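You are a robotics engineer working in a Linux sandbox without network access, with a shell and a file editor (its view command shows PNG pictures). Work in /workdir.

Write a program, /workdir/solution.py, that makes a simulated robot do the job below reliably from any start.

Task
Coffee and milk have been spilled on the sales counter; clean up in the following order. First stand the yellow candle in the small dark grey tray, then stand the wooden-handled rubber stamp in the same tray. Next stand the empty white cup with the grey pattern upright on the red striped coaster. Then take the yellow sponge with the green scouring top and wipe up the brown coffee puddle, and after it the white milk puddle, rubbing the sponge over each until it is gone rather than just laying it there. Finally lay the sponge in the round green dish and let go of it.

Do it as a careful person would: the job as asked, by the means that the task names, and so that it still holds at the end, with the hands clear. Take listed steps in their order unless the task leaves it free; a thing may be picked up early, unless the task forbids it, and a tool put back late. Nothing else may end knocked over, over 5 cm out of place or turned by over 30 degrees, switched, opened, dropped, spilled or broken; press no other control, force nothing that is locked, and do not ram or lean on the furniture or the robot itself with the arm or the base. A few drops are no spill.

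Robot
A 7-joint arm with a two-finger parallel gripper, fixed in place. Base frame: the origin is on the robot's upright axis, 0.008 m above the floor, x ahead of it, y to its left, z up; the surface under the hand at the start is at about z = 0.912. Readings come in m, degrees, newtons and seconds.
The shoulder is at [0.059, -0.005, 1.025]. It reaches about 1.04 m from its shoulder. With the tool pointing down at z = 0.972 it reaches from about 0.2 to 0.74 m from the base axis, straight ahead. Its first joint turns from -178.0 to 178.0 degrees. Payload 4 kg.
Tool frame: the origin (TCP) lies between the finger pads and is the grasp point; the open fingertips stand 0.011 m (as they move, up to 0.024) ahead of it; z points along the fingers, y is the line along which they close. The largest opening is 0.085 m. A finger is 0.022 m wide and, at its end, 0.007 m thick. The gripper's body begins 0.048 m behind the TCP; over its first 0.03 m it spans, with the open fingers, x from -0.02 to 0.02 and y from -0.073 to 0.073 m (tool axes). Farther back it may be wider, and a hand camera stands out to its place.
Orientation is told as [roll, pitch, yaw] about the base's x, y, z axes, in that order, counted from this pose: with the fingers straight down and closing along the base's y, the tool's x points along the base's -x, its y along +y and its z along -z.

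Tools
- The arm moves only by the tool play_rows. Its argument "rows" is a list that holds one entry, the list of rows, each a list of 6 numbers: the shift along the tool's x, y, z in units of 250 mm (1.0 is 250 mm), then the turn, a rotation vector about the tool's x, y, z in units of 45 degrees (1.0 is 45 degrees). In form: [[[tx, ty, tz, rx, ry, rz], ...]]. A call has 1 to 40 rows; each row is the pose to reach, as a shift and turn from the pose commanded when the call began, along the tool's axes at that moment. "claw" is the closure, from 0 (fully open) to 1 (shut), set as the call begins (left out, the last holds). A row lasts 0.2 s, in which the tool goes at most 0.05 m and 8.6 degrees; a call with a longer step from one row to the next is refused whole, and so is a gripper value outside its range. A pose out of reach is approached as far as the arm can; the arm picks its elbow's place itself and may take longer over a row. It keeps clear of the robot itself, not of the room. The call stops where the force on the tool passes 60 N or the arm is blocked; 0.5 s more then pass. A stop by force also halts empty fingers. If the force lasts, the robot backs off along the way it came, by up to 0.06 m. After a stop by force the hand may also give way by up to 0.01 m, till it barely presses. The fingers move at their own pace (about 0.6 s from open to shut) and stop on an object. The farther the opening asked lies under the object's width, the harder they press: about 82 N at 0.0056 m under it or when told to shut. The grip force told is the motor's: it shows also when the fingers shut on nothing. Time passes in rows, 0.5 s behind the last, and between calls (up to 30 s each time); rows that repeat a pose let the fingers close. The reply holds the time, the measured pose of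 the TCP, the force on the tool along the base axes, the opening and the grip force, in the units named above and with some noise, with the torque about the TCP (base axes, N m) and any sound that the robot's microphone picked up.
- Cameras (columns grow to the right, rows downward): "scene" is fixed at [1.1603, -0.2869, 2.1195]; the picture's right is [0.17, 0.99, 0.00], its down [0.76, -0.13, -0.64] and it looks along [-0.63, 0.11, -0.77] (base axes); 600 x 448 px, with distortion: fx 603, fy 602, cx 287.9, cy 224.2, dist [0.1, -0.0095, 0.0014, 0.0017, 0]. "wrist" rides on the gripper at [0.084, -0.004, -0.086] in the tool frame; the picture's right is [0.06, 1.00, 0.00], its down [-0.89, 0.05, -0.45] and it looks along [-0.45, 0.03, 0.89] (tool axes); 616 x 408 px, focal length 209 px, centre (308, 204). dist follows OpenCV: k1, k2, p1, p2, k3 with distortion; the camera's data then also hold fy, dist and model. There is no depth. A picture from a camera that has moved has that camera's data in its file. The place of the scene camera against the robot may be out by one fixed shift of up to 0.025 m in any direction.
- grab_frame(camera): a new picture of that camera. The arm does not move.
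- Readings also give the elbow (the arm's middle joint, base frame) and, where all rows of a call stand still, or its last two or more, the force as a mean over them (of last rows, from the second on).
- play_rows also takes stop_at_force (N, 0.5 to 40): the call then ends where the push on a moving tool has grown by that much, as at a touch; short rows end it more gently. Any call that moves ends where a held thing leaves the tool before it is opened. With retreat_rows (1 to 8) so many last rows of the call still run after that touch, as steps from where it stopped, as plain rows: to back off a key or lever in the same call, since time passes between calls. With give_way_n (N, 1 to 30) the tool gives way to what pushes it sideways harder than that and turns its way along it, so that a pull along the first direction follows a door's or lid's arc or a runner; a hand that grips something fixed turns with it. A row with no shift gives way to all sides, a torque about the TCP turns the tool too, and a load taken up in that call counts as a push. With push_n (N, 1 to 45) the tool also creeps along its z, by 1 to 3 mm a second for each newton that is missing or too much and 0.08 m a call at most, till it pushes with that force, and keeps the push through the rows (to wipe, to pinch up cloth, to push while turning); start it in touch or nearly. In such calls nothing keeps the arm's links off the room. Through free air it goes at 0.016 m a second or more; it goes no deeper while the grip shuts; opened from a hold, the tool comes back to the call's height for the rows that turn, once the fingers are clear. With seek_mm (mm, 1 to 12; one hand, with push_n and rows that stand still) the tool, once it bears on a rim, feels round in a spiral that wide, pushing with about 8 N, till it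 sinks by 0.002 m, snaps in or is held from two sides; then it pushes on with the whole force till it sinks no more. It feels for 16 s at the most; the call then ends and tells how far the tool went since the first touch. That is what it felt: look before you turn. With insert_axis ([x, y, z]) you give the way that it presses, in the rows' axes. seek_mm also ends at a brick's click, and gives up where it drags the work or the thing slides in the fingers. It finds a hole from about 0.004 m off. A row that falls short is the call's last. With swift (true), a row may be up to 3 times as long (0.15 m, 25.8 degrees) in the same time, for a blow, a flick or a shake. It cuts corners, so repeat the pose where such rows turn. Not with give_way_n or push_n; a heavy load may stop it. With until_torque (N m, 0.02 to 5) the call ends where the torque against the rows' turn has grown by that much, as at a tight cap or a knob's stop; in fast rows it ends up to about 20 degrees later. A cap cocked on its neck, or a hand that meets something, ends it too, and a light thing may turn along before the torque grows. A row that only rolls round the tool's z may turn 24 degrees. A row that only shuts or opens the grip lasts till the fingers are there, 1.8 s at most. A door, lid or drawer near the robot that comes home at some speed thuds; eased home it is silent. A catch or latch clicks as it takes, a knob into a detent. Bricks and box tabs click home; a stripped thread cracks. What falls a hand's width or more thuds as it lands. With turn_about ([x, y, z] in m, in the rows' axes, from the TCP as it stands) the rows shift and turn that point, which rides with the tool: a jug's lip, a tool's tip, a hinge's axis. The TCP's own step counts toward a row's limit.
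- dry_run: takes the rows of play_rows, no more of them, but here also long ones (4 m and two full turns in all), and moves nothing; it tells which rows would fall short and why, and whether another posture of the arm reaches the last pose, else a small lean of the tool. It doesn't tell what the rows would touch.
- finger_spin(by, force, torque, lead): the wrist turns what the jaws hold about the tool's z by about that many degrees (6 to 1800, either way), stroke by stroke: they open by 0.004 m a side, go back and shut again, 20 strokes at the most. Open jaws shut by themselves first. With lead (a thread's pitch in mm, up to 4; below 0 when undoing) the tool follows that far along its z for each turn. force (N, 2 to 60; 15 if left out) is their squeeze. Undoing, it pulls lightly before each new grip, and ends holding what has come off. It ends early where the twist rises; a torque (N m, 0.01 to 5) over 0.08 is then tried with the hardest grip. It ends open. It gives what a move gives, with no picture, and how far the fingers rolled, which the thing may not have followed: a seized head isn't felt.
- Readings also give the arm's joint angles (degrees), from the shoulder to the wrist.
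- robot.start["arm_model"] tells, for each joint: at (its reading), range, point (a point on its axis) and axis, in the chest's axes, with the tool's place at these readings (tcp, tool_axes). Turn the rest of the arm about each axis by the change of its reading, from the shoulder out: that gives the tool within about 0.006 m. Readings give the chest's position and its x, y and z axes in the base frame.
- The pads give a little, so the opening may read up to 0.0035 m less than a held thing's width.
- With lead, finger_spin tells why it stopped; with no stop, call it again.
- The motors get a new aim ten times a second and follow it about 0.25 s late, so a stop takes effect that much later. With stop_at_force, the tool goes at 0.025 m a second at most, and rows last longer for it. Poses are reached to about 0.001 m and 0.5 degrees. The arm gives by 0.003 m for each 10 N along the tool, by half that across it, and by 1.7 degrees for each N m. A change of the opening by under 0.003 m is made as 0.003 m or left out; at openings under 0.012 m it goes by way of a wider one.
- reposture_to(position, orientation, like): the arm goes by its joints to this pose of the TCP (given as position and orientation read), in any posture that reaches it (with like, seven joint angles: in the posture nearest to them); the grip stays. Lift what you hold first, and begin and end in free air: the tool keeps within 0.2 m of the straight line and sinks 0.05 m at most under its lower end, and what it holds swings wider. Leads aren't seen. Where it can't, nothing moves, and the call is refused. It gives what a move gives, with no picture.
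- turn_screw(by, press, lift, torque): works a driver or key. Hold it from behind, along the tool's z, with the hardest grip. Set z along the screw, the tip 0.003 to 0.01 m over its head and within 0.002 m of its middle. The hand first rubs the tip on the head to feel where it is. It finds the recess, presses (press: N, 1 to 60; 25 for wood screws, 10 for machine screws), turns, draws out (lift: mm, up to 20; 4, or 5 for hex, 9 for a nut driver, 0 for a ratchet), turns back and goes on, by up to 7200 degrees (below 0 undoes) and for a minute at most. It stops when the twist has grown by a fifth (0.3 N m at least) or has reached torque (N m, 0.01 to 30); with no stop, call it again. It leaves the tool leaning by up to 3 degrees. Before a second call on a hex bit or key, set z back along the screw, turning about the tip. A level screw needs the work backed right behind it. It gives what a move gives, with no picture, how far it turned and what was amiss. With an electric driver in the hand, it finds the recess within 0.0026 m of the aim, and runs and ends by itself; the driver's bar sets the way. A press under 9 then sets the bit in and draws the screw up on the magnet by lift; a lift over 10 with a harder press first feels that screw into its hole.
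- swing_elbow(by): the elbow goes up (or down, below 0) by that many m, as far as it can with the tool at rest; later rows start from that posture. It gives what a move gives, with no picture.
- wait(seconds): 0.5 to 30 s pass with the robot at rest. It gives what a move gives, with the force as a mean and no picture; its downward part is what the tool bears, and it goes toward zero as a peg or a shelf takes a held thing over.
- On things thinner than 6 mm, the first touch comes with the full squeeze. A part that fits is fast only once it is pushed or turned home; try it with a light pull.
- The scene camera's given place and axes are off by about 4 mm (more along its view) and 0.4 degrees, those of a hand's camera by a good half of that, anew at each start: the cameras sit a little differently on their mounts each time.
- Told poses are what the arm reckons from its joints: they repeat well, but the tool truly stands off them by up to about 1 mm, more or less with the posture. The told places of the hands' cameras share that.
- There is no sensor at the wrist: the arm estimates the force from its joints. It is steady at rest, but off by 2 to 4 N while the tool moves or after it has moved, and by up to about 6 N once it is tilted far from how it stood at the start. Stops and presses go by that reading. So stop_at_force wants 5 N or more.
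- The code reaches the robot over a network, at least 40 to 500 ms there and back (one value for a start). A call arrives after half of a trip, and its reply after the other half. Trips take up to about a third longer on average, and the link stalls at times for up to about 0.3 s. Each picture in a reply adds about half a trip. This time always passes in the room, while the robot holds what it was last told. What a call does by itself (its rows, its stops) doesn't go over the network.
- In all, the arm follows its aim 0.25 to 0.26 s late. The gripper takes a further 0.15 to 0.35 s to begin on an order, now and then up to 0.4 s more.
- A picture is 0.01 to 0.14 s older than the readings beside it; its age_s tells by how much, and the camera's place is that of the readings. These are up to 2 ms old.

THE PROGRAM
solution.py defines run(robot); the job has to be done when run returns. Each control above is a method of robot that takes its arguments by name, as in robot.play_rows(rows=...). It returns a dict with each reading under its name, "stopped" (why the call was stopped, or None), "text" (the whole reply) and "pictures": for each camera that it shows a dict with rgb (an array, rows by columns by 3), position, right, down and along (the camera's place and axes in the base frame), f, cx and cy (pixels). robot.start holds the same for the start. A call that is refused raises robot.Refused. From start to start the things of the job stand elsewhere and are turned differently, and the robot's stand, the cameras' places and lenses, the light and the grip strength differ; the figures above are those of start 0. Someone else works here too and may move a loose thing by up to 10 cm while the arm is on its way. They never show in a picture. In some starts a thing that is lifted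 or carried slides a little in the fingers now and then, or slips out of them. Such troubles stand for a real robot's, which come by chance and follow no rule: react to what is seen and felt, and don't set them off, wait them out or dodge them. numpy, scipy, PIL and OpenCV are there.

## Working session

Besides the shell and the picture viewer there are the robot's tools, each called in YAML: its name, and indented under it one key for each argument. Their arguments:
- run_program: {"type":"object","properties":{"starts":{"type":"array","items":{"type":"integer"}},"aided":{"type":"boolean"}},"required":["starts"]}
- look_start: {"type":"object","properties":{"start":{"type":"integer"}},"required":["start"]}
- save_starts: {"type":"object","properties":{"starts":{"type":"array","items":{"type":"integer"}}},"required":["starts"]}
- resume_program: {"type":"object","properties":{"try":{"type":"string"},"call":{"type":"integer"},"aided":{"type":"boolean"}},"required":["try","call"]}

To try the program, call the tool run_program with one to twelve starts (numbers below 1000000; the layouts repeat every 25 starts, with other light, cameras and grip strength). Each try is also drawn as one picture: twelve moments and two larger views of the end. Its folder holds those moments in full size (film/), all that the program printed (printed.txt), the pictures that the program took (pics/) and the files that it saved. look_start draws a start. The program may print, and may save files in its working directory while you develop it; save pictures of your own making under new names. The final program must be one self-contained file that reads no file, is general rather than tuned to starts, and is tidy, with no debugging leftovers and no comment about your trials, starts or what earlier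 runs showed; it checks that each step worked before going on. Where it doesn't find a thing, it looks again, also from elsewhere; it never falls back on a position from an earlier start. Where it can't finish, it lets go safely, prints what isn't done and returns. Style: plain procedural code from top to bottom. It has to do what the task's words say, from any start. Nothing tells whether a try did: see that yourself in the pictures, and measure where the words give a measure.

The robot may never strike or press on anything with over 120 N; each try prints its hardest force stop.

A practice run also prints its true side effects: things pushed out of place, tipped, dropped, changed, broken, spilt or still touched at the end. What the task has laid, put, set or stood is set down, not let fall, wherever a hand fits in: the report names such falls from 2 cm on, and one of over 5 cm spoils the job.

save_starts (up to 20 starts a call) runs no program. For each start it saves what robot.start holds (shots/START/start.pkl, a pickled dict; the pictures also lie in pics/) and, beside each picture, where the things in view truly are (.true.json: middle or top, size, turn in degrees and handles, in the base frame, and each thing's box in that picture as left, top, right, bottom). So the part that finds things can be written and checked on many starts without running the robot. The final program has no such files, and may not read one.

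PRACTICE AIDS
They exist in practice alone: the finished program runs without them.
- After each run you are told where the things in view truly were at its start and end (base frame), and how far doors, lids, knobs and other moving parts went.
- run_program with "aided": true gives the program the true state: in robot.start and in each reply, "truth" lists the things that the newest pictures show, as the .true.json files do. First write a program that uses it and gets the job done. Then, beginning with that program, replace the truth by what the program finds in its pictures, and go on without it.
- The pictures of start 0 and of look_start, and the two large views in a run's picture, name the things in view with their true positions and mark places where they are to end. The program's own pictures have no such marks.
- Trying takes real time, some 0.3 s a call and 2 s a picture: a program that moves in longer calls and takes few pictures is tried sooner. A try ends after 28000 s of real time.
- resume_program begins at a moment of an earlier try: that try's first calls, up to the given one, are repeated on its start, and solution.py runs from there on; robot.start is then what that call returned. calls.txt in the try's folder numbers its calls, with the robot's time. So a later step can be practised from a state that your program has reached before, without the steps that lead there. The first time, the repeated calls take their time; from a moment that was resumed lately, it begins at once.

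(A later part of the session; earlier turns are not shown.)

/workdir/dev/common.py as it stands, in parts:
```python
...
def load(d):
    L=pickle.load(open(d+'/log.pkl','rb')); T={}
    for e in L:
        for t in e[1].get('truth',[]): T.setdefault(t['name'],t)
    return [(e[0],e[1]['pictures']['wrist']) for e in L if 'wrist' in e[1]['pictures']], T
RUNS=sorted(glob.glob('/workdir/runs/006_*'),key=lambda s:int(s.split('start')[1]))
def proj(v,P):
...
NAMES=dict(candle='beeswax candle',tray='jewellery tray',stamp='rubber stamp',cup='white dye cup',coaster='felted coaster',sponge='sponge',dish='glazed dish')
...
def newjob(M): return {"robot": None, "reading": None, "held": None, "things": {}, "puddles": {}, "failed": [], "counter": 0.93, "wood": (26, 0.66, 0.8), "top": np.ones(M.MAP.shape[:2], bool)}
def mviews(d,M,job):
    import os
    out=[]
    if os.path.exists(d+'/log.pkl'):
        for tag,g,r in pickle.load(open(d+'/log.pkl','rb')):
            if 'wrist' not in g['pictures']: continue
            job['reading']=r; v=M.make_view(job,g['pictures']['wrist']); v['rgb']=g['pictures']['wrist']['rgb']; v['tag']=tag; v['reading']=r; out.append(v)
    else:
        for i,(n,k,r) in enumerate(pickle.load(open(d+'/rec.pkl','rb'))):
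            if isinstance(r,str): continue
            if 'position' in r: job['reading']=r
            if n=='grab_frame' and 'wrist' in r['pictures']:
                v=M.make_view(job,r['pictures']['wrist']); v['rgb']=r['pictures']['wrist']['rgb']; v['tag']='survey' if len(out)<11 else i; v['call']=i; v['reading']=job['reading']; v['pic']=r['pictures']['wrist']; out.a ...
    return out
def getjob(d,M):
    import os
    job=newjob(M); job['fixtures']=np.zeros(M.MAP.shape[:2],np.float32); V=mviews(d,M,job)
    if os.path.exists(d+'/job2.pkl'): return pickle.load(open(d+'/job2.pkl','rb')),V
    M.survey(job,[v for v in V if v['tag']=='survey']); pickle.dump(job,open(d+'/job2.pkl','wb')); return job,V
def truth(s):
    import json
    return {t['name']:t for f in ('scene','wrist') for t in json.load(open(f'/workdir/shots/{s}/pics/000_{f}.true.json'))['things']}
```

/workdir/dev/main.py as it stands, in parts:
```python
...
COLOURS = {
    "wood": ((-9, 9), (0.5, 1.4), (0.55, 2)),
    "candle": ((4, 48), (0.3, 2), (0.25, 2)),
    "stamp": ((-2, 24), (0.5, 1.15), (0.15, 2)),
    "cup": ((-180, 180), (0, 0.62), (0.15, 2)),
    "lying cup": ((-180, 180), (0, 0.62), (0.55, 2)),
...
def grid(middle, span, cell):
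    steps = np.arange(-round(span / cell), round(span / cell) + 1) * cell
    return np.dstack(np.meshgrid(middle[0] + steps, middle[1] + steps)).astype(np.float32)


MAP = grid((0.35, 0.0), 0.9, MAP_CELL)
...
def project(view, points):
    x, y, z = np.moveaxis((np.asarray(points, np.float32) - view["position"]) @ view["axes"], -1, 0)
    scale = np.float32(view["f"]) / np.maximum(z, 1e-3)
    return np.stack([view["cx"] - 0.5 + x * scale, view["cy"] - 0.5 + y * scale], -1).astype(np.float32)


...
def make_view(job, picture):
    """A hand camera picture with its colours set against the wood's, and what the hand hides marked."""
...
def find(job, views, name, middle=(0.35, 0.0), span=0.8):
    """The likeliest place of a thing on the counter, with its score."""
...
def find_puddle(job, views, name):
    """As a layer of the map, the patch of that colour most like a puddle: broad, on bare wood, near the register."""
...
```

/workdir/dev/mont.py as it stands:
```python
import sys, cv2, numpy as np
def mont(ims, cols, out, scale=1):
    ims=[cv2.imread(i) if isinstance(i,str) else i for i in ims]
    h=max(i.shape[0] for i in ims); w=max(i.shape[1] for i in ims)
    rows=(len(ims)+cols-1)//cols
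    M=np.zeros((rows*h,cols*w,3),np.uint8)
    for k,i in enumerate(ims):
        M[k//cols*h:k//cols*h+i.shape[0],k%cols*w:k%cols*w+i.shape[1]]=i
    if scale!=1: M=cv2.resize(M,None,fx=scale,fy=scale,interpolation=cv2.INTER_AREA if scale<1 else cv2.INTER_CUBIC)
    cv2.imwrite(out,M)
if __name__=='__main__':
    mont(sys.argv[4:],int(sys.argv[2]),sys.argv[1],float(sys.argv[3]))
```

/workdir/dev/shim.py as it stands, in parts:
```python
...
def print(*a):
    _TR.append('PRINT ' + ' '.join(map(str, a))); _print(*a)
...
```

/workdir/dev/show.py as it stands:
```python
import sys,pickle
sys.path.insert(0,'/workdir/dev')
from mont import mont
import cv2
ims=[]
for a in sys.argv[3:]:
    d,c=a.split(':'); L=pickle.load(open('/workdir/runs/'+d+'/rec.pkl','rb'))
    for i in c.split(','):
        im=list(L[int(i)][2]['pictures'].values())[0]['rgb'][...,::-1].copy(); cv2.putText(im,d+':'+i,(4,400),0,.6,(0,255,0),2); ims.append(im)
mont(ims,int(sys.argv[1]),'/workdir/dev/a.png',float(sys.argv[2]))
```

View /workdir/dev/a.png

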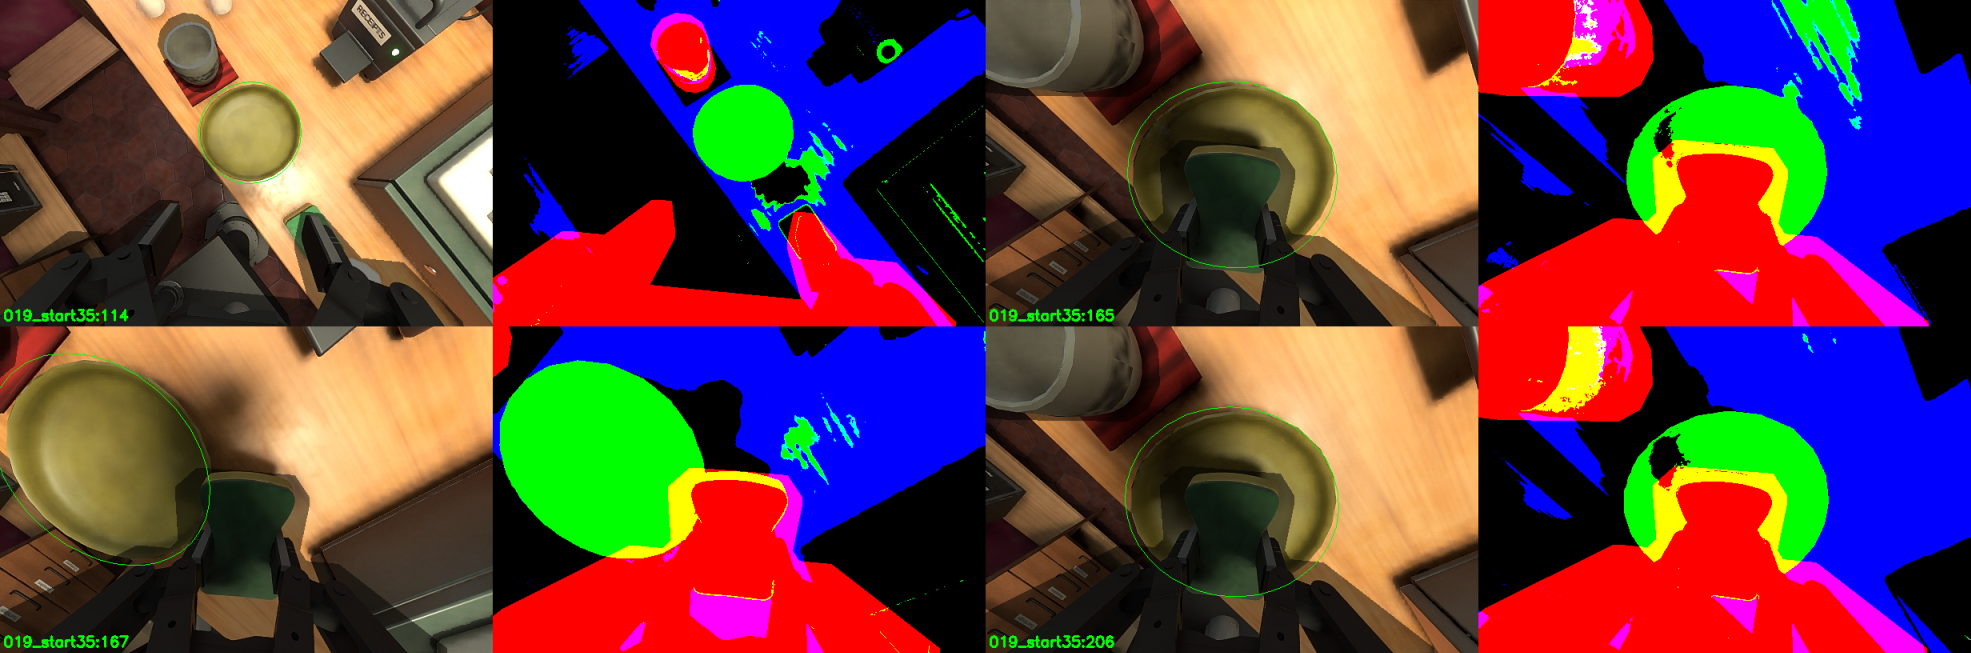

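```bash
cd /workdir && grep -m12 grab runs/019_start47/trace.txt | tr '\n' ' '; python3 dev/show.py 3 0.9 019_start47:4,6,10,12,14,33 && echo ok
```

```text
4 grab {camera=wrist} 6 grab {camera=wrist} 8 grab {camera=wrist} 10 grab {camera=wrist} 12 grab {camera=wrist} 14 grab {camera=wrist} 16 grab {camera=wrist} 18 grab {camera=wrist} 20 grab {camera=wrist} 23 grab {camera=wrist} 25 grab {camera=wrist} 33 grab {camera=wrist} ok
```

View /workdir/dev/a.png

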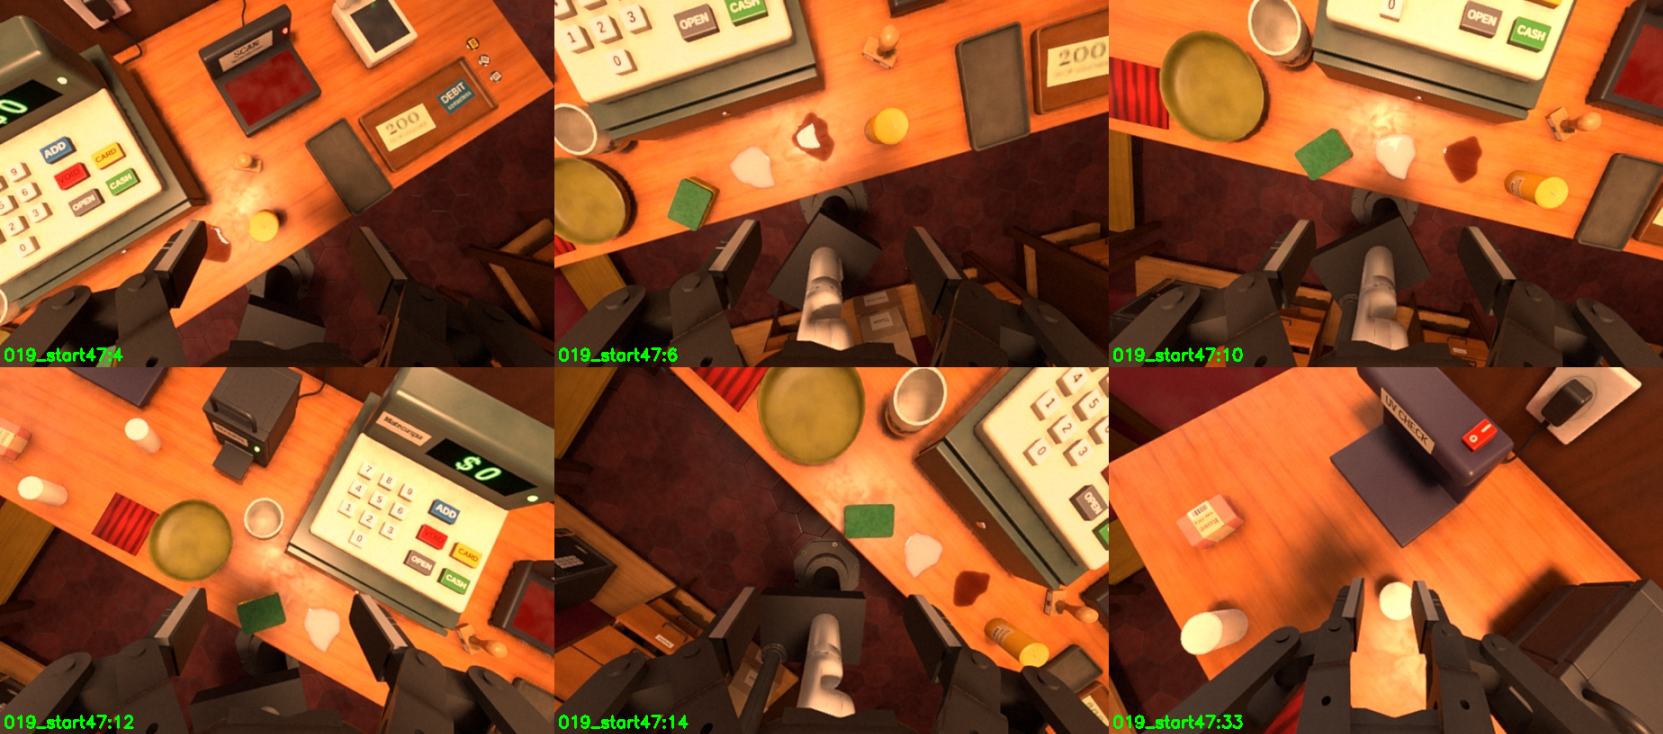

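```bash
cd /workdir/dev && cat > t22.py <<'EOF'
# collect raw colour samples of each thing, the wood and the gripper from the survey pictures
from common import *
import main as M, os
out={}
for d in sorted(glob.glob('/workdir/runs/01[5789]_*')+glob.glob('/workdir/runs/006_*')+glob.glob('/workdir/runs/02*')):
    s=int(d.split('start')[1])
    if s in out: continue
    if not os.path.exists(d+'/rec.pkl') and not os.path.exists(d+'/log.pkl'): continue
    job,V=getjob(d,M); V=[v for v in V if v['tag']=='survey']
    if s==47:
        M2=dict(M.COLOURS); M.COLOURS['cup']=((-180,180),(0,1),(.15,2)); M.COLOURS['tray']=((-40,40),(0,1),(.1,.75)); M.COLOURS['milk']=((-180,180),(0,.7),(.6,3))
        job['things']['cup']=M.find(job,V,'cup',(.615,-.122),.03); job['things']['tray']=M.find(job,V,'tray',(.12,-.58),.1); job['puddles']['milk']=M.find_puddle(job,V,'milk'); M.COLOURS.update(M2)
        print(job['things'],[p.sum() for p in job['puddles'].values()]); pickle.dump(job,open(d+'/job2.pkl','wb'))
    out[s]=d; print(s,d,{k:round(float(t['score']),2) for k,t in job['things'].items()},[int(p.sum()) for p in job['puddles'].values()],flush=True)
pickle.dump(out,open('dirs.pkl','wb'))
EOF
time python3 t22.py
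```

```text
0 /workdir/runs/006_start0 {'tray': 0.58, 'coaster': 0.58, 'dish': 0.57, 'candle': 0.6, 'stamp': 0.42, 'cup': 0.54, 'sponge': 0.56} [192, 244]
1 /workdir/runs/006_start1 {'tray': 0.54, 'coaster': 0.55, 'dish': 0.53, 'candle': 0.6, 'stamp': 0.3, 'cup': 0.56, 'sponge': 0.55} [212, 212]
13 /workdir/runs/006_start13 {'tray': 0.6, 'coaster': 0.59, 'dish': 0.56, 'candle': 0.54, 'stamp': 0.44, 'cup': 0.53, 'sponge': 0.59} [148, 237]
17 /workdir/runs/006_start17 {'tray': 0.49, 'coaster': 0.6, 'dish': 0.59, 'candle': 0.56, 'stamp': 0.34, 'cup': 0.55, 'sponge': 0.56} [204, 224]
18 /workdir/runs/006_start18 {'tray': 0.57, 'coaster': 0.51, 'dish': 0.56, 'candle': 0.59, 'stamp': 0.3, 'cup': 0.57, 'sponge': 0.49} [208, 219]
2 /workdir/runs/006_start2 {'tray': 0.56, 'coaster': 0.54, 'dish': 0.56, 'candle': 0.58, 'stamp': 0.4, 'cup': 0.53, 'sponge': 0.55} [209, 220]
21 /workdir/runs/006_start21 {'tray': 0.53, 'coaster': 0.55, 'dish': 0.54, 'candle': 0.54, 'stamp': 0.29, 'cup': 0.53, 'sponge': 0.6} [204, 234]
23 /workdir/runs/006_start23 {'tray': 0.52, 'coaster': 0.58, 'dish': 0.5, 'candle': 0.59, 'stamp': 0.38, 'cup': 0.55, 'sponge': 0.59} [198, 230]
24 /workdir/runs/006_start24 {'tray': 0.57, 'coaster': 0.55, 'dish': 0.57, 'candle': 0.54, 'stamp': 0.39, 'cup': 0.53, 'sponge': 0.55} [163, 242]
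5 /workdir/runs/006_start5 {'tray': 0.57, 'coaster': 0.58, 'dish': 0.56, 'candle': 0.59, 'stamp': 0.34, 'cup': 0.5, 'sponge': 0.55} [215, 227]
16 /workdir/runs/015_start16 {'tray': 0.6, 'coaster': 0.54, 'dish': 0.56, 'candle': 0.59, 'stamp': 0.32, 'cup': 0.55, 'sponge': 0.56} [216, 216]
3 /workdir/runs/015_start3 {'tray': 0.54, 'coaster': 0.55, 'dish': 0.55, 'candle': 0.53, 'stamp': 0.36, 'cup': 0.53, 'sponge': 0.56} [196, 225]
4 /workdir/runs/015_start4 {'tray': 0.51, 'coaster': 0.53, 'dish': 0.51, 'candle': 0.52, 'stamp': 0.33, 'cup': 0.51, 'sponge': 0.58} [198, 243]
6 /workdir/runs/015_start6 {'tray': 0.55, 'coaster': 0.53, 'dish': 0.5, 'candle': 0.48, 'stamp': 0.38, 'cup': 0.49, 'sponge': 0.57} [201, 228]
7 /workdir/runs/015_start7 {'tray': 0.59, 'coaster': 0.51, 'dish': 0.56, 'candle': 0.58, 'stamp': 0.37, 'cup': 0.56, 'sponge': 0.57} [211, 229]
14 /workdir/runs/017_start14 {'tray': 0.49, 'coaster': 0.56, 'dish': 0.56, 'candle': 0.54, 'stamp': 0.3, 'cup': 0.52, 'sponge': 0.53} [190, 228]
10 /workdir/runs/018_start10 {'tray': 0.51, 'coaster': 0.53, 'dish': 0.53, 'candle': 0.54, 'stamp': 0.31, 'cup': 0.51, 'sponge': 0.56} [178, 237]
Still running in the background as job /tmp/bash_jobs.1000/5938ed450b88 (pid 5606).
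```

save_starts:
  starts: [100,101,102,103,104,105,106,107,108,109,110,111,112,113,114,115,116,117,118,119]

```text
shots/100: start.pkl, pics/000_scene.true.json, pics/000_wrist.true.json
shots/101: start.pkl, pics/000_scene.true.json, pics/000_wrist.true.json
shots/102: start.pkl, pics/000_scene.true.json, pics/000_wrist.true.json
shots/103: start.pkl, pics/000_scene.true.json, pics/000_wrist.true.json
shots/104: start.pkl, pics/000_scene.true.json, pics/000_wrist.true.json
shots/105: start.pkl, pics/000_scene.true.json, pics/000_wrist.true.json
shots/106: start.pkl, pics/000_scene.true.json, pics/000_wrist.true.json
shots/107: start.pkl, pics/000_scene.true.json, pics/000_wrist.true.json
shots/108: start.pkl, pics/000_scene.true.json, pics/000_wrist.true.json
shots/109: start.pkl, pics/000_scene.true.json, pics/000_wrist.true.json
shots/110: start.pkl, pics/000_scene.true.json, pics/000_wrist.true.json
shots/111: start.pkl, pics/000_scene.true.json, pics/000_wrist.true.json
shots/112: start.pkl, pics/000_scene.true.json, pics/000_wrist.true.json
shots/113: start.pkl, pics/000_scene.true.json, pics/000_wrist.true.json
shots/114: start.pkl, pics/000_scene.true.json, pics/000_wrist.true.json
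shots/115: start.pkl, pics/000_scene.true.json, pics/000_wrist.true.json
shots/116: start.pkl, pics/000_scene.true.json, pics/000_wrist.true.json
shots/117: start.pkl, pics/000_scene.true.json, pics/000_wrist.true.json
shots/118: start.pkl, pics/000_scene.true.json, pics/000_wrist.true.json
shots/119: start.pkl, pics/000_scene.true.json, pics/000_wrist.true.json
```

```bash
tail -16 /tmp/bash_jobs.1000/5938ed450b88/stdout | cut -c1-900 | sed 's#/workdir/runs/##'
```

```text
11 018_start11 {'tray': 0.53, 'coaster': 0.49, 'dish': 0.54, 'candle': 0.49, 'stamp': 0.37, 'cup': 0.48, 'sponge': 0.51} [208, 239]
8 018_start8 {'tray': 0.56, 'coaster': 0.58, 'dish': 0.57, 'candle': 0.56, 'stamp': 0.36, 'cup': 0.54, 'sponge': 0.56} [200, 225]
9 018_start9 {'tray': 0.54, 'coaster': 0.53, 'dish': 0.55, 'candle': 0.47, 'stamp': 0.31, 'cup': 0.49, 'sponge': 0.45} [190, 235]
32 019_start32 {'tray': 0.6, 'coaster': 0.54, 'dish': 0.55, 'candle': 0.55, 'stamp': 0.32, 'cup': 0.54, 'sponge': 0.53} [224, 223]
33 019_start33 {'tray': 0.56, 'coaster': 0.58, 'dish': 0.57, 'candle': 0.57, 'stamp': 0.35, 'cup': 0.55, 'sponge': 0.58} [214, 220]
34 019_start34 {'tray': 0.52, 'coaster': 0.52, 'dish': 0.54, 'candle': 0.49, 'stamp': 0.29, 'cup': 0.5, 'sponge': 0.5} [210, 223]
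35 019_start35 {'tray': 0.5, 'coaster': 0.57, 'dish': 0.57, 'candle': 0.47, 'stamp': 0.26, 'cup': 0.52, 'sponge': 0.57} [208, 218]
36 019_start36 {'tray': 0.55, 'coaster': 0.57, 'dish': 0.56, 'candle': 0.59, 'stamp': 0.35, 'cup': 0.54, 'sponge': 0.53} [211, 247]
37 019_start37 {'tray': 0.56, 'coaster': 0.53, 'dish': 0.54, 'candle': 0.57, 'stamp': 0.32, 'cup': 0.55, 'sponge': 0.56} [210, 229]
38 019_start38 {'tray': 0.59, 'coaster': 0.58, 'dish': 0.51, 'candle': 0.43, 'stamp': 0.36, 'cup': 0.49, 'sponge': 0.49} [205, 229]
40 019_start40 {'tray': 0.56, 'coaster': 0.57, 'dish': 0.56, 'candle': 0.52, 'stamp': 0.34, 'cup': 0.51, 'sponge': 0.54} [218, 232]
44 019_start44 {'tray': 0.51, 'coaster': 0.54, 'dish': 0.54, 'candle': 0.49, 'stamp': 0.34, 'cup': 0.54, 'sponge': 0.56} [200, 227]
45 019_start45 {'tray': 0.5, 'coaster': 0.51, 'dish': 0.54, 'candle': 0.51, 'stamp': 0.35, 'cup': 0.5, 'sponge': 0.55} [190, 225]
{'tray': {'shape': 'tray', 'xy': array([ 0.044     , -0.57999998]), 'yaw': np.float64(141.0), 'scale': np.float64(1.03), 'score': np.float64(0.5935050249099731)}, 'coaster': {'shape': 'coaster', 'xy': array([0.68399996, 0.184     ]), 'yaw': np.float64(50.0), 'scale': 1.0, 'score': np.float64(0.5083180665969849)}, 'dish': {'shape': 'dish', 'xy': array([0.61000001, 0.04      ]), 'yaw': np.float64(0.0), 'scale': 1.0, 'score': np.float64(0.5251653790473938)}, 'candle': {'shape': 'candle', 'xy': array([ 0.18875, -0.405  ]), 'yaw': np.float64(0.0), 'scale': 1.0, 'score': np.float64(0.5735825300216675)}, 'stamp': {'shape': 'stamp', 'xy': array([ 0.26499999, -0.51625001]), 'yaw': np.float64(10.0), 'scale': 1.0, 'score': np.float64(0.38316109776496887)}, 'cup': {'shape': 'cup', 'xy': array([ 0.61500001, -0.12325   ]), 'yaw': np.float64(0.0), 'scale': 1.0, 'score': np.float64(0.5220670104026794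)},
47 019_start47 {'tray': 0.59, 'coaster': 0.51, 'dish': 0.53, 'candle': 0.57, 'stamp': 0.38, 'cup': 0.52, 'sponge': 0.53} [193, 223]
49 019_start49 {'tray': 0.52, 'coaster': 0.58, 'dish': 0.54, 'candle': 0.53, 'stamp': 0.29, 'cup': 0.53, 'sponge': 0.58} [213, 210]
```

save_starts:
  starts: [120,121,122,123,124,125,126,127,128,129,130,131,132,133,134,135,136,137,138,139]

```text
shots/120: start.pkl, pics/000_scene.true.json, pics/000_wrist.true.json
shots/121: start.pkl, pics/000_scene.true.json, pics/000_wrist.true.json
shots/122: start.pkl, pics/000_scene.true.json, pics/000_wrist.true.json
shots/123: start.pkl, pics/000_scene.true.json, pics/000_wrist.true.json
shots/124: start.pkl, pics/000_scene.true.json, pics/000_wrist.true.json
shots/125: start.pkl, pics/000_scene.true.json, pics/000_wrist.true.json
shots/126: start.pkl, pics/000_scene.true.json, pics/000_wrist.true.json
shots/127: start.pkl, pics/000_scene.true.json, pics/000_wrist.true.json
shots/128: start.pkl, pics/000_scene.true.json, pics/000_wrist.true.json
shots/129: start.pkl, pics/000_scene.true.json, pics/000_wrist.true.json
shots/130: start.pkl, pics/000_scene.true.json, pics/000_wrist.true.json
shots/131: start.pkl, pics/000_scene.true.json, pics/000_wrist.true.json
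shots/132: start.pkl, pics/000_scene.true.json, pics/000_wrist.true.json
shots/133: start.pkl, pics/000_scene.true.json, pics/000_wrist.true.json
shots/134: start.pkl, pics/000_scene.true.json, pics/000_wrist.true.json
shots/135: start.pkl, pics/000_scene.true.json, pics/000_wrist.true.json
shots/136: start.pkl, pics/000_scene.true.json, pics/000_wrist.true.json
shots/137: start.pkl, pics/000_scene.true.json, pics/000_wrist.true.json
shots/138: start.pkl, pics/000_scene.true.json, pics/000_wrist.true.json
shots/139: start.pkl, pics/000_scene.true.json, pics/000_wrist.true.json
```

save_starts:
  starts: [140,141,142,143,144,145,146,147,148,149,150,151,152,153,154,155,156,157,158,159]

```text
shots/140: start.pkl, pics/000_scene.true.json, pics/000_wrist.true.json
shots/141: start.pkl, pics/000_scene.true.json, pics/000_wrist.true.json
shots/142: start.pkl, pics/000_scene.true.json, pics/000_wrist.true.json
shots/143: start.pkl, pics/000_scene.true.json, pics/000_wrist.true.json
shots/144: start.pkl, pics/000_scene.true.json, pics/000_wrist.true.json
shots/145: start.pkl, pics/000_scene.true.json, pics/000_wrist.true.json
shots/146: start.pkl, pics/000_scene.true.json, pics/000_wrist.true.json
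shots/147: start.pkl, pics/000_scene.true.json, pics/000_wrist.true.json
shots/148: start.pkl, pics/000_scene.true.json, pics/000_wrist.true.json
shots/149: start.pkl, pics/000_scene.true.json, pics/000_wrist.true.json
shots/150: start.pkl, pics/000_scene.true.json, pics/000_wrist.true.json
shots/151: start.pkl, pics/000_scene.true.json, pics/000_wrist.true.json
shots/152: start.pkl, pics/000_scene.true.json, pics/000_wrist.true.json
shots/153: start.pkl, pics/000_scene.true.json, pics/000_wrist.true.json
shots/154: start.pkl, pics/000_scene.true.json, pics/000_wrist.true.json
shots/155: start.pkl, pics/000_scene.true.json, pics/000_wrist.true.json
shots/156: start.pkl, pics/000_scene.true.json, pics/000_wrist.true.json
shots/157: start.pkl, pics/000_scene.true.json, pics/000_wrist.true.json
shots/158: start.pkl, pics/000_scene.true.json, pics/000_wrist.true.json
shots/159: start.pkl, pics/000_scene.true.json, pics/000_wrist.true.json
```

save_starts:
  starts: [160,161,162,163,164,165,166,167,168,169,170,171,172,173,174,175,176,177,178,179]

```text
shots/160: start.pkl, pics/000_scene.true.json, pics/000_wrist.true.json
shots/161: start.pkl, pics/000_scene.true.json, pics/000_wrist.true.json
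shots/162: start.pkl, pics/000_scene.true.json, pics/000_wrist.true.json
shots/163: start.pkl, pics/000_scene.true.json, pics/000_wrist.true.json
shots/164: start.pkl, pics/000_scene.true.json, pics/000_wrist.true.json
shots/165: start.pkl, pics/000_scene.true.json, pics/000_wrist.true.json
shots/166: start.pkl, pics/000_scene.true.json, pics/000_wrist.true.json
shots/167: start.pkl, pics/000_scene.true.json, pics/000_wrist.true.json
shots/168: start.pkl, pics/000_scene.true.json, pics/000_wrist.true.json
shots/169: start.pkl, pics/000_scene.true.json, pics/000_wrist.true.json
shots/170: start.pkl, pics/000_scene.true.json, pics/000_wrist.true.json
shots/171: start.pkl, pics/000_scene.true.json, pics/000_wrist.true.json
shots/172: start.pkl, pics/000_scene.true.json, pics/000_wrist.true.json
shots/173: start.pkl, pics/000_scene.true.json, pics/000_wrist.true.json
shots/174: start.pkl, pics/000_scene.true.json, pics/000_wrist.true.json
shots/175: start.pkl, pics/000_scene.true.json, pics/000_wrist.true.json
shots/176: start.pkl, pics/000_scene.true.json, pics/000_wrist.true.json
shots/177: start.pkl, pics/000_scene.true.json, pics/000_wrist.true.json
shots/178: start.pkl, pics/000_scene.true.json, pics/000_wrist.true.json
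shots/179: start.pkl, pics/000_scene.true.json, pics/000_wrist.true.json
```

save_starts:
  starts: [180,181,182,183,184,185,186,187,188,189,190,191,192,193,194,195,196,197,198,199]

```text
shots/180: start.pkl, pics/000_scene.true.json, pics/000_wrist.true.json
shots/181: start.pkl, pics/000_scene.true.json, pics/000_wrist.true.json
shots/182: start.pkl, pics/000_scene.true.json, pics/000_wrist.true.json
shots/183: start.pkl, pics/000_scene.true.json, pics/000_wrist.true.json
shots/184: start.pkl, pics/000_scene.true.json, pics/000_wrist.true.json
shots/185: start.pkl, pics/000_scene.true.json, pics/000_wrist.true.json
shots/186: start.pkl, pics/000_scene.true.json, pics/000_wrist.true.json
shots/187: start.pkl, pics/000_scene.true.json, pics/000_wrist.true.json
shots/188: start.pkl, pics/000_scene.true.json, pics/000_wrist.true.json
shots/189: start.pkl, pics/000_scene.true.json, pics/000_wrist.true.json
shots/190: start.pkl, pics/000_scene.true.json, pics/000_wrist.true.json
shots/191: start.pkl, pics/000_scene.true.json, pics/000_wrist.true.json
shots/192: start.pkl, pics/000_scene.true.json, pics/000_wrist.true.json
shots/193: start.pkl, pics/000_scene.true.json, pics/000_wrist.true.json
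shots/194: start.pkl, pics/000_scene.true.json, pics/000_wrist.true.json
shots/195: start.pkl, pics/000_scene.true.json, pics/000_wrist.true.json
shots/196: start.pkl, pics/000_scene.true.json, pics/000_wrist.true.json
shots/197: start.pkl, pics/000_scene.true.json, pics/000_wrist.true.json
shots/198: start.pkl, pics/000_scene.true.json, pics/000_wrist.true.json
shots/199: start.pkl, pics/000_scene.true.json, pics/000_wrist.true.json
```

```bash
cd /workdir/dev && cat > t23.py <<'EOF'
from common import *
ims=[]
for s in range(100,200):
    st=pickle.load(open(f'/workdir/shots/{s}/start.pkl','rb')); im=st['pictures']['wrist']['rgb'][...,::-1].copy()
    cv2.putText(im,str(s),(4,60),0,2,(0,255,0),5); ims.append(im)
mont(ims,10,'/workdir/dev/a.png',0.3)
EOF
python3 t23.py && echo ok
```

```text
ok
```

View /workdir/dev/a.png

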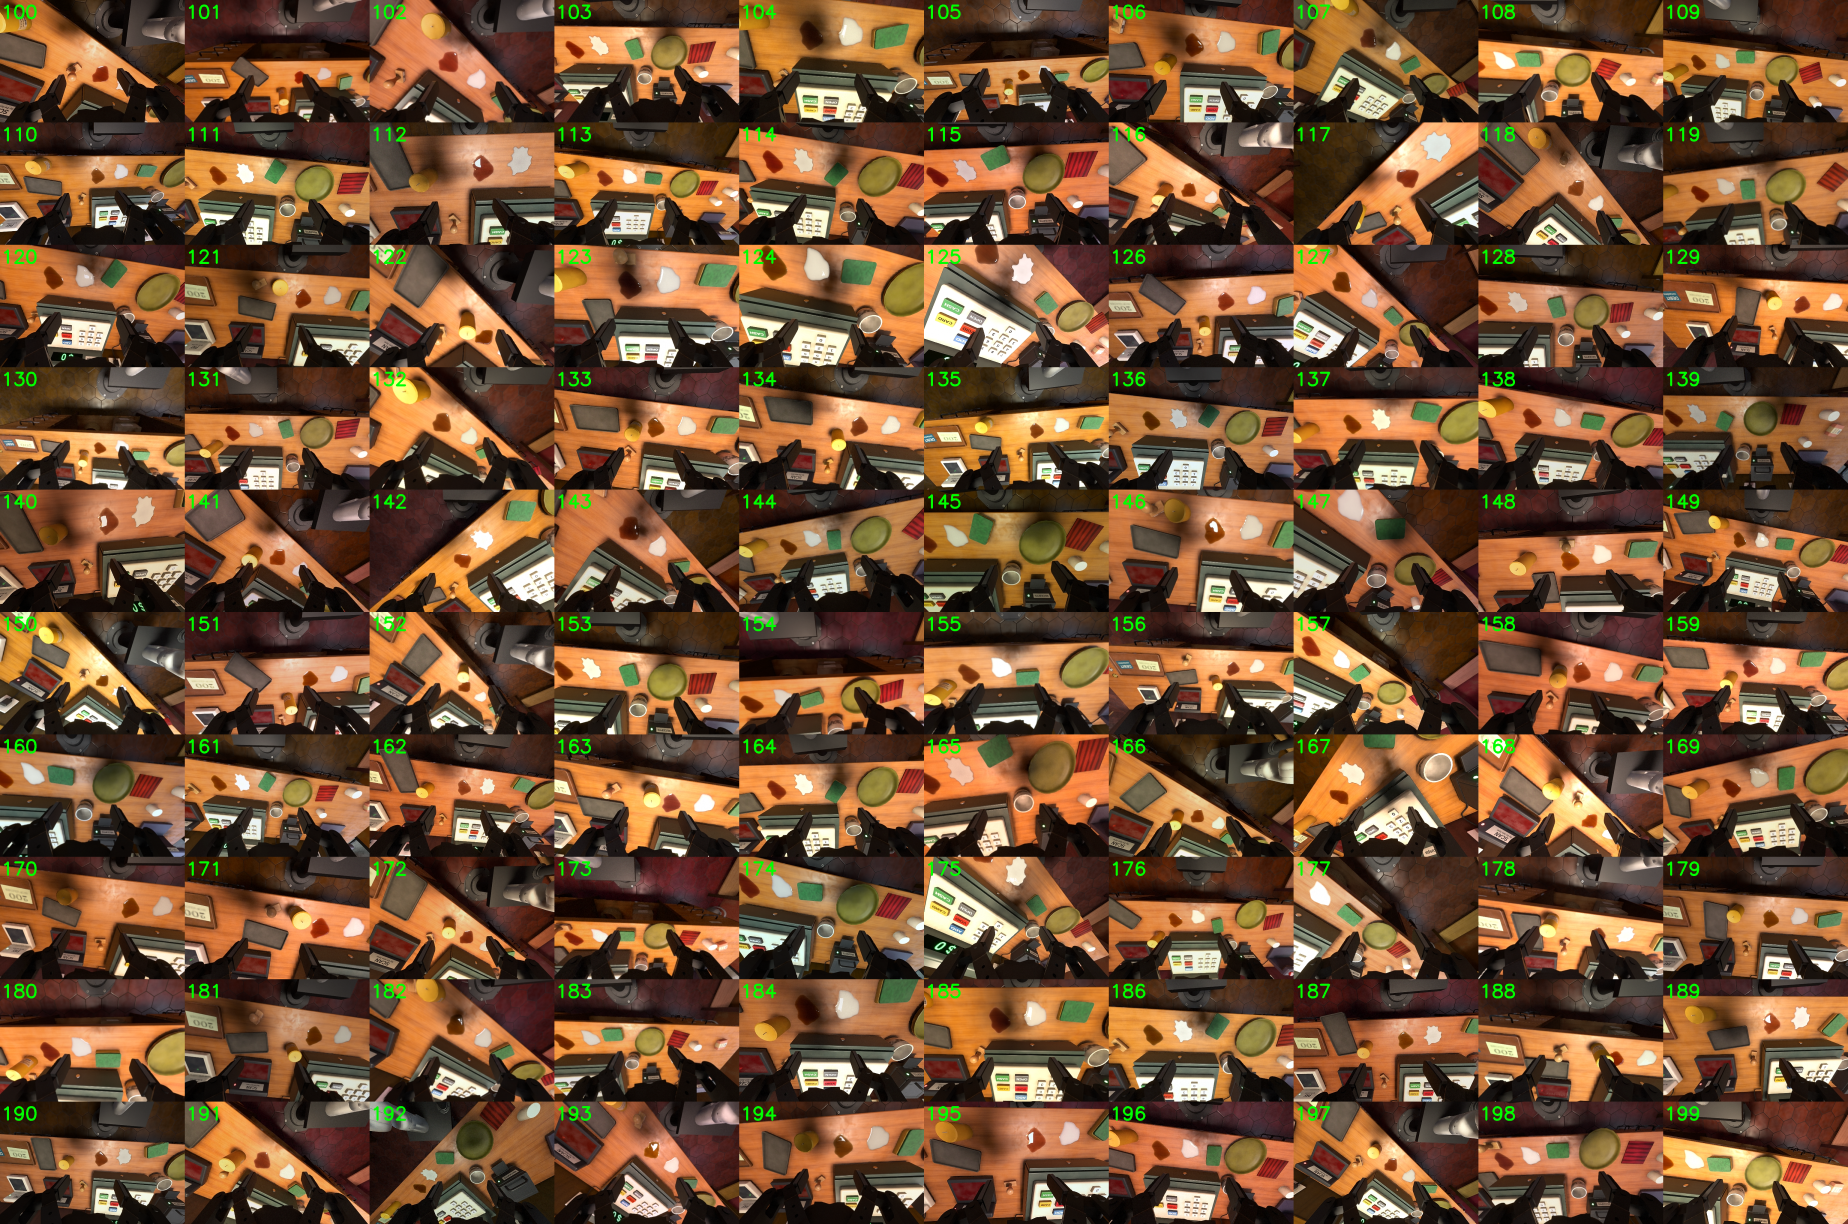

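```bash
cd /workdir/dev && python3 - <<'EOF'
from common import *
T=truth(111)
for k,t in T.items(): print({a:b for a,b in t.items() if a!='box'} if any(w in k for w in('spill','puddle','coffee','milk','sponge','cup','regis','stamp')) else k)
EOF
```

```text
beeswax candle
jewellery tray
{'name': 'rubber stamp', 'centre': [0.412, -0.332, 0.956], 'size': [0.062, 0.032, 0.078], 'yaw': 28.0, 'tilt': 0, 'foot_top_z': [0.917, 0.995], 'handles': [[0.412, -0.332, 0.978]]}
{'name': 'white dye cup', 'centre': [0.532, 0.166, 0.955], 'size': [0.078, 0.078, 0.075], 'yaw': 169.0, 'tilt': 0, 'foot_top_z': [0.917, 0.992]}
felted coaster
{'name': 'sponge', 'centre': [0.36, 0.113, 0.933], 'corners': [[0.381, 0.063, 0.92], [0.414, 0.113, 0.92], [0.34, 0.163, 0.934], [0.306, 0.113, 0.92]], 'top_z': 0.949}
glazed dish
{'name': 'cash register zero key', 'centre': [0.558, 0.003, 1.041], 'handles': [[0.558, 0.003, 1.046]], 'moves': 'slides', 'axis': [0.0, 0.0, -1.0], 'now': -0.0, 'shut_open': [0.0, 0.006]}
{'name': 'cash register one key', 'centre': [0.601, 0.038, 1.041], 'handles': [[0.601, 0.038, 1.046]], 'moves': 'slides', 'axis': [0.0, 0.0, -1.0], 'now': -0.0, 'shut_open': [0.0, 0.006]}
{'name': 'cash register two key', 'centre': [0.596, -0.002, 1.041], 'handles': [[0.596, -0.002, 1.046]], 'moves': 'slides', 'axis': [0.0, 0.0, -1.0], 'now': -0.0, 'shut_open': [0.0, 0.006]}
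{'name': 'cash register three key', 'centre': [0.591, -0.042, 1.041], 'handles': [[0.591, -0.042, 1.046]], 'moves': 'slides', 'axis': [0.0, 0.0, -1.0], 'now': -0.0, 'shut_open': [0.0, 0.006]}
{'name': 'cash register four key', 'centre': [0.638, 0.033, 1.041], 'handles': [[0.638, 0.033, 1.046]], 'moves': 'slides', 'axis': [0.0, 0.0, -1.0], 'now': -0.0, 'shut_open': [0.0, 0.006]}
{'name': 'cash register five key', 'centre': [0.633, -0.007, 1.041], 'handles': [[0.633, -0.007, 1.046]], 'moves': 'slides', 'axis': [0.0, 0.0, -1.0], 'now': -0.0, 'shut_open': [0.0, 0.006]}
{'name': 'cash register open key', 'centre': [0.558, -0.108, 1.041], 'handles': [[0.558, -0.108, 1.046]], 'moves': 'slides', 'axis': [0.0, 0.0, -1.0], 'now': -0.0, 'shut_open': [0.0, 0.006]}
{'name': 'cash register six key', 'centre': [0.628, -0.046, 1.041], 'handles': [[0.628, -0.046, 1.046]], 'moves': 'slides', 'axis': [0.0, 0.0, -1.0], 'now': -0.0, 'shut_open': [0.0, 0.006]}
{'name': 'cash register seven key', 'centre': [0.676, 0.028, 1.041], 'handles': [[0.676, 0.028, 1.046]], 'moves': 'slides', 'axis': [0.0, 0.0, -1.0], 'now': -0.0, 'shut_open': [0.0, 0.006]}
```

```bash
cd /workdir/dev && cat > t24.py <<'EOF'
# database of pictures with pixel lists for each thing
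from common import *
import main as M, os, json
SAMPLE={'candle':(.089,.022),'stamp':(.07,.009),'cup':(.075,.034),'sponge':(.032,.024),'tray':(.012,.04),'coaster':(.006,.045),'dish':(.03,.07),'keypad':(.115,.09),'coffee':(0,.022),'milk':(0,.022)}
def pixels(v,xy,z0):
    out={}
    for k,p in xy.items():
        h,r=SAMPLE[k]; g=M.grid(p,r,r/6).reshape(-1,2); g=g[np.linalg.norm(g-p,axis=1)<=r]
        if np.linalg.norm(p-v['position'][:2])>1.1*(v['position'][2]-z0): continue
        uv=M.project(v,np.c_[g,np.full(len(g),z0+h)]).round().astype(int)
        if (uv<0).any() or (uv>=(616,408)).any() or v['seen'][uv[:,1],uv[:,0]].min()<1: continue
        out[k]=uv
    return out
DB=[]
for s,d in pickle.load(open('dirs.pkl','rb')).items():
    job,V=getjob(d,M)
    xy={k:t['xy'] for k,t in job['things'].items()}; xy.update({k:M.MAP[p>0].mean(0) for k,p in job['puddles'].items()}); xy['keypad']=job['register']
    for v in V:
        if v['tag']=='survey': DB.append(dict(s=s,rgb=v['rgb'],seen=v['seen']>0,px=pixels(v,xy,job['counter']),cam={k:v[k] for k in('f','cx','cy','position','axes')},reading={k:x for k,x in v['reading'].items() if k not in('pictures','truth')}))
for s in range(100,200):
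    st=pickle.load(open(f'/workdir/shots/{s}/start.pkl','rb')); job=newjob(M); job['reading']=st; v=M.make_view(job,st['pictures']['wrist']); T=truth(s)
    xy={k:np.array(T[n]['centre'][:2]) for k,n in NAMES.items() if n in T}; z0=min(T[n]['foot_top_z'][0] for n in NAMES.values() if n in T and 'foot_top_z' in T[n])
    DB.append(dict(s=s,rgb=st['pictures']['wrist']['rgb'],seen=v['seen']>0,px=pixels(v,xy,z0),cam={k:v[k] for k in('f','cx','cy','position','axes')},reading={k:x for k,x in st.items() if k!='pictures'}))
pickle.dump(DB,open('db.pkl','wb')); print(len(DB))
EOF
time python3 t24.py; cat > t25.py <<'EOF'
from common import *
DB=pickle.load(open('db.pkl','rb'))
from collections import defaultdict
S=defaultdict(lambda: defaultdict(list))
for e in DB:
    if e['s']>=100: continue
    rgb=cv2.GaussianBlur(e['rgb'].astype(np.float32)/255,(0,0),.7); h,s,v=cv2.split(cv2.cvtColor(rgb,cv2.COLOR_RGB2HSV))
    wood=(h>10)&(h<36)&(s>.45)&e['seen']
    if wood.mean()<.15: continue
    wood&=v>.7*np.percentile(v[wood],97)
    S[e['s']]['wood'].append(np.median(rgb[wood],0))
    g=cv2.erode((~e['seen']).astype(np.uint8),np.ones((41,41)))>0
    g&=v<np.percentile(v[g],80); g&=v>np.percentile(v[g],50)
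    S[e['s']]['grip'].append(rgb[g].mean(0))
    for k,uv in e['px'].items(): S[e['s']][k].append(np.median(rgb[uv[:,1],uv[:,0]],0))
def f(c): c=np.median(c,0); return '%3.0f %3.0f %3.0f'%(100*np.log(c[0]/c[1]),100*np.log(c[2]/c[1]),100*c.max())
K='wood grip milk cup tray coffee stamp candle dish'.split(); print('   ','|'.join(k.ljust(11) for k in K))
for s in sorted(S): print('%3d'%s,'|'.join(f(S[s][k]) if S[s][k] else ' '*11 for k in K))
EOF
python3 t25.py
```

```text
412
    wood       |grip       |milk       |cup        |tray       |coffee     |stamp      |candle     |dish       
  0  51 -47  75| 21   2  18| 10  -2  96| 15 -12  59| 16 -11  35| 98 -116  42| 32 -49  83| 29 -118  94| 19 -67  59
  1  53 -91  92| 34 -18  19| 12 -18  94| 18 -25  73| 22 -27  44|102 -484  57| 25 -64 100| 10 -84 100| 19 -71  66
  2  55 -45  67| 23 -13  15|  6 -10  78| 15 -17  50| 17 -13  34| 34 -25  58| 35 -50  81| 35 -105  78| 15 -51  57
  3  53 -74  91| 17 -13  17|  2 -12  92| 12 -21  61| 15 -21  44|104 -191  45| 26 -55  95|  5 -109  95| 10 -90  65
  4  41 -51  78| 17 -21  20| -6   3  97|  3  -7  69|  7 -10  43| 82 -76  46| 27 -44  80| -3 -35  98|  5 -55  59
  5  51 -82 100| 22  -9  25|  7  -2 100| 22  -9  78| 25 -11  50|114 -566  59| 28 -42 100|  9 -61 100| 21 -73  80
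  6  48 -92  86| 23 -15  19|  2 -10  97| 13 -14  67| 16 -21  47| 91 -529  57| 24 -63  94| 10 -67  95| 13 -77  67
  7  47 -64  89| 27 -31  21|  8  -4  95| 12 -13  66| 14 -15  42|117 -104  46| 29 -42  90| 10 -80  99| 13 -58  60
  8  47 -87  94| 17 -18  21|  3 -11  90| 13 -22  72| 19 -24  45|107 -252  55| 29 -60  95|  1 -49  98| 13 -74  71
  9  53 -51  88| 32  -4  22|  3  -2 100| 16  -9  71| 21 -10  42|141 -191  60| 40 -55  94|  8 -41  99| 18 -70  63
 10  53 -75  80| 28 -11  21|  5  -1  81| 12  -8  67| 16 -14  40| 91 -119  39| 23 -46  92|  8 -96  89| 14 -63  60
 11  38 -69  79| 10 -11  18| -1  -6  84|  5 -14  61|  8 -15  39|112 -359  50| 22 -53  92|  6 -52  89|  2 -57  59
 13  44 -64  88| 11  -1  20|  3  -5  95|  8 -17  66| 11 -17  47| 70 -47  54| 21 -46 100| 15 -51  96|  6 -63  67
 14  49 -85  84| 20 -22  20|  5 -10  97| 13 -23  68| 15 -22  44| 84 -199  43| 31 -63  92| 18 -118 100| 12 -63  61
 16  58 -63  80| 27 -17  17| 11  -6  90| 21 -19  65| 23 -21  38|136 -164  45| 36 -56  84|  6 -76  88| 20 -74  56
 17  45 -50  86| 12 -22  20|  2 -15  96| 10 -21  79| 12 -20  47| 56 -103  41| 19 -51 100| 13 -86 100| 11 -52  64
 18  42 -74  76| 12 -11  17|  4 -14 100| 10 -21  63| 15 -24  35|121 -229  43| 37 -61  55| 25 -156  77| 10 -84  57
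 21  44 -78  82| 20 -13  18| -1  -9  97|  9 -16  69|  9 -19  44| 71 -211  42| 27 -58  98| 12 -71  84|  9 -54  68
 23  56 -67  99| 24 -18  26|  0 -10 100| 14 -24  73| 21 -20  47| 26 -23  79| 24 -46 100| 10 -74 100| 18 -59  78
 24  42 -64  89| 13  -5  22| -0  -0 100| 12 -15  71| 12 -16  37| 90 -54  52| 20 -43  99| 19 -65  84| 11 -57  70
 32  39 -66  90| 15 -27  21| -0  -7 100|  8 -21  64| 12 -23  40| 74 -268  49| 26 -60  93|  7 -68 100|  6 -79  62
 33  51 -61  96| 19  -2  23|  5  -3  99| 16 -15  66| 18 -13  49| 86 -524  50| 27 -58 100|  0 -39 100| 15 -64  81
 34  39 -63  92| 13 -20  20| -2 -12  94|  5 -20  71|  8 -25  42| 81 -389  43| 24 -72  98|  0 -70 100|  4 -80  64
 35  37 -54  94| 12 -20  21| -0  -7 100|  6 -23  75|  7 -23  47| 99 -88  57| 14 -49 100|  1 -77 100|  9 -67  66
 36  38 -64  76|  7 -16  18| -3  -9  87|  3 -16  63|  7 -18  36| 66 -221  41| 20 -43  84|  6 -84  84|  2 -58  61
 37  53 -46  86| 27  -2  19|  9  -2  84| 19 -11  71| 23 -11  46|106 -466  46| 42 -49  86|  7 -40  99| 23 -55  62
 38  36 -56  99| 17 -19  23| -1  -8 100|  5 -17  69|  9 -22  44| 95 -170  55| 19 -50  94|  0 -42 100|  5 -55  76
 40  44 -66  99| 16 -16  24|  0 -14 100|  5 -16  86|  9 -21  43| 95 -482  52| 19 -54 100|  4 -54 100|  9 -83  74
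 44  42 -58  79| 28  -6  18| -2  -6  91|  8 -14  67| 12 -15  40| 95 -158  48| 22 -50  88| -1 -54  89|  7 -55  62
 45  48 -76  87| 16  -6  19|  5  -5  98| 13 -18  70| 13 -17  43|105 -122  54| 30 -69  97| 14 -92  96|  9 -75  71
 47  66 -98  99| 58 -53  24| 19 -33 100| 39 -48  78| 43 -51  49|136 -149  54| 42 -84 100| 17 -120 100| 39 -111  80
 49  52 -65  92| 33  -5  20| 15  -8  94| 23 -14  78| 25 -13  45| 89 -446  43| 35 -41 100| 12 -48 100| 24 -53  73
real	0m19.534s
user	0m16.793s
sys	0m3.312s
```

```bash
cd /workdir/dev && sed -i "s/if e\['s'\]>=100: continue/pass/; s/if wood.mean()<.15: continue/if wood.mean()<.05: print('little wood',e['s'],wood.mean()) if e['s']>=100 else 0; continue/" t25.py && python3 - <<'EOF'
src=open('t25.py').read().split('def f(c)')[0]; exec(src)
def f(c): c=np.median(c,0); return np.array([100*np.log(c[0]/c[1]),100*np.log(c[2]/c[1]),100*c.max()])
rows=[]
for s in sorted(S):
    n=[f(S[s][k])-o for k,o in(('cup',(0,0,0)),('tray',(3,-1,0))) if S[s][k]]
    if n: rows.append((s,*np.mean(n,0)[:2],*f(S[s]['wood']),*f(S[s]['grip'])))
R=np.array(rows); print(len(R))
for r in R[np.argsort(R[:,1]-R[:,2])][[*range(8),*range(-14,0)]]: print(np.round(r).astype(int))
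for nm,sel in(('survey',R[:,0]<100),('shots',R[:,0]>=100)):
  for c in(1,2):
    Q=R[sel]; print(nm,c,'sd',Q[:,c].std().round(1),end=' ')
    for cols in([c+2],[c+5],[c+2,c+5]):
        A=np.c_[Q[:,cols],np.ones(len(Q))]; k=np.linalg.lstsq(A,Q[:,c],rcond=None)[0]; print(k.round(2),(A@k-Q[:,c]).std().round(1),end=' ')
    print()
W=np.array([(s,*f(S[s]['wood'])) for s in S]); print(np.percentile(W[:,1:],[0,2,10,50,90,98,100],axis=0).round())
print(W[np.argsort(W[:,1])][[0,1,2,3,-4,-3,-2,-1]].round(), W[np.argsort(W[:,2])][[0,1,2,3,-4,-3,-2,-1]].round())
EOF
```

```text
85
[160   2  -5  40 -49  73  24 -21   7]
[174  -2 -11  37 -64  72  20 -37  10]
[  4   4  -8  41 -51  78  17 -21  20]
[ 150    5  -13   40 -104   87   24  -30   13]
[ 11   5 -14  38 -69  79  10 -11  18]
[192   3 -17  45 -60  59  19 -24   9]
[112   8 -12  42 -41  78  38 -27  16]
[110   9 -11  48 -84  79  29 -21   8]
[133  15 -22  51 -66  87  35 -29  21]
[199  15 -22  34 -64 100  24 -32  20]
[  8  15 -23  47 -87  94  17 -18  21]
[167  17 -21  51 -86  94  36 -37  14]
[ 23  16 -22  56 -67  99  24 -18  26]
[162  19 -19  58 -61  86  40 -35  11]
[129  19 -20  51 -77  97  43 -26  11]
[ 16  20 -19  58 -63  80  27 -17  17]
[170  19 -23  54 -69  82  52 -36  11]
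[172  16 -28  49 -65  92  38 -37  19]
[  1  18 -25  53 -91  92  34 -18  19]
[140  20 -27  55 -51  75  49 -53   9]
[165  27 -26  61 -69  97  59 -43  14]
[ 47  40 -49  66 -98  99  58 -53  24]
survey 1 sd 7.1 [  0.91 -30.54] 3.3 [ 0.64 -0.83] 3.7 [  0.57   0.31 -21.16] 2.8 
survey 2 sd 7.3 [0.29 1.89] 6.1 [ 0.53 -9.99] 4.7 [ 0.15  0.45 -0.8 ] 4.3 
shots 1 sd 5.4 [  0.64 -18.28] 3.9 [ 0.38 -0.72] 4.0 [  0.43   0.21 -15.38] 3.5 
shots 2 sd 5.5 [ 0.14 -8.31] 5.1 [ 0.36 -6.49] 4.7 [ 0.1   0.31 -1.75] 4.6 
[[  33. -104.   59.]
 [  34. -100.   67.]
 [  39.  -84.   75.]
 [  47.  -63.   87.]
 [  55.  -48.   99.]
 [  60.  -42.  100.]
 [  66.  -40.  100.]]
[[177.  33. -40.  89.]
 [157.  33. -65.  99.]
 [199.  34. -64. 100.]
 [130.  35. -54.  99.]
 [196.  60. -45.  85.]
 [165.  61. -69.  97.]
 [158.  61. -53.  85.]
 [ 47.  66. -98.  99.]] [[ 150.   40. -104.   87.]
 [ 145.   39. -101.   66.]
 [ 185.   52. -101.   84.]
 [  47.   66.  -98.   99.]
 [ 128.   46.  -42.   76.]
 [ 198.   53.  -42.   83.]
 [ 112.   42.  -41.   78.]
 [ 177.   33.  -40.   89.]]
```

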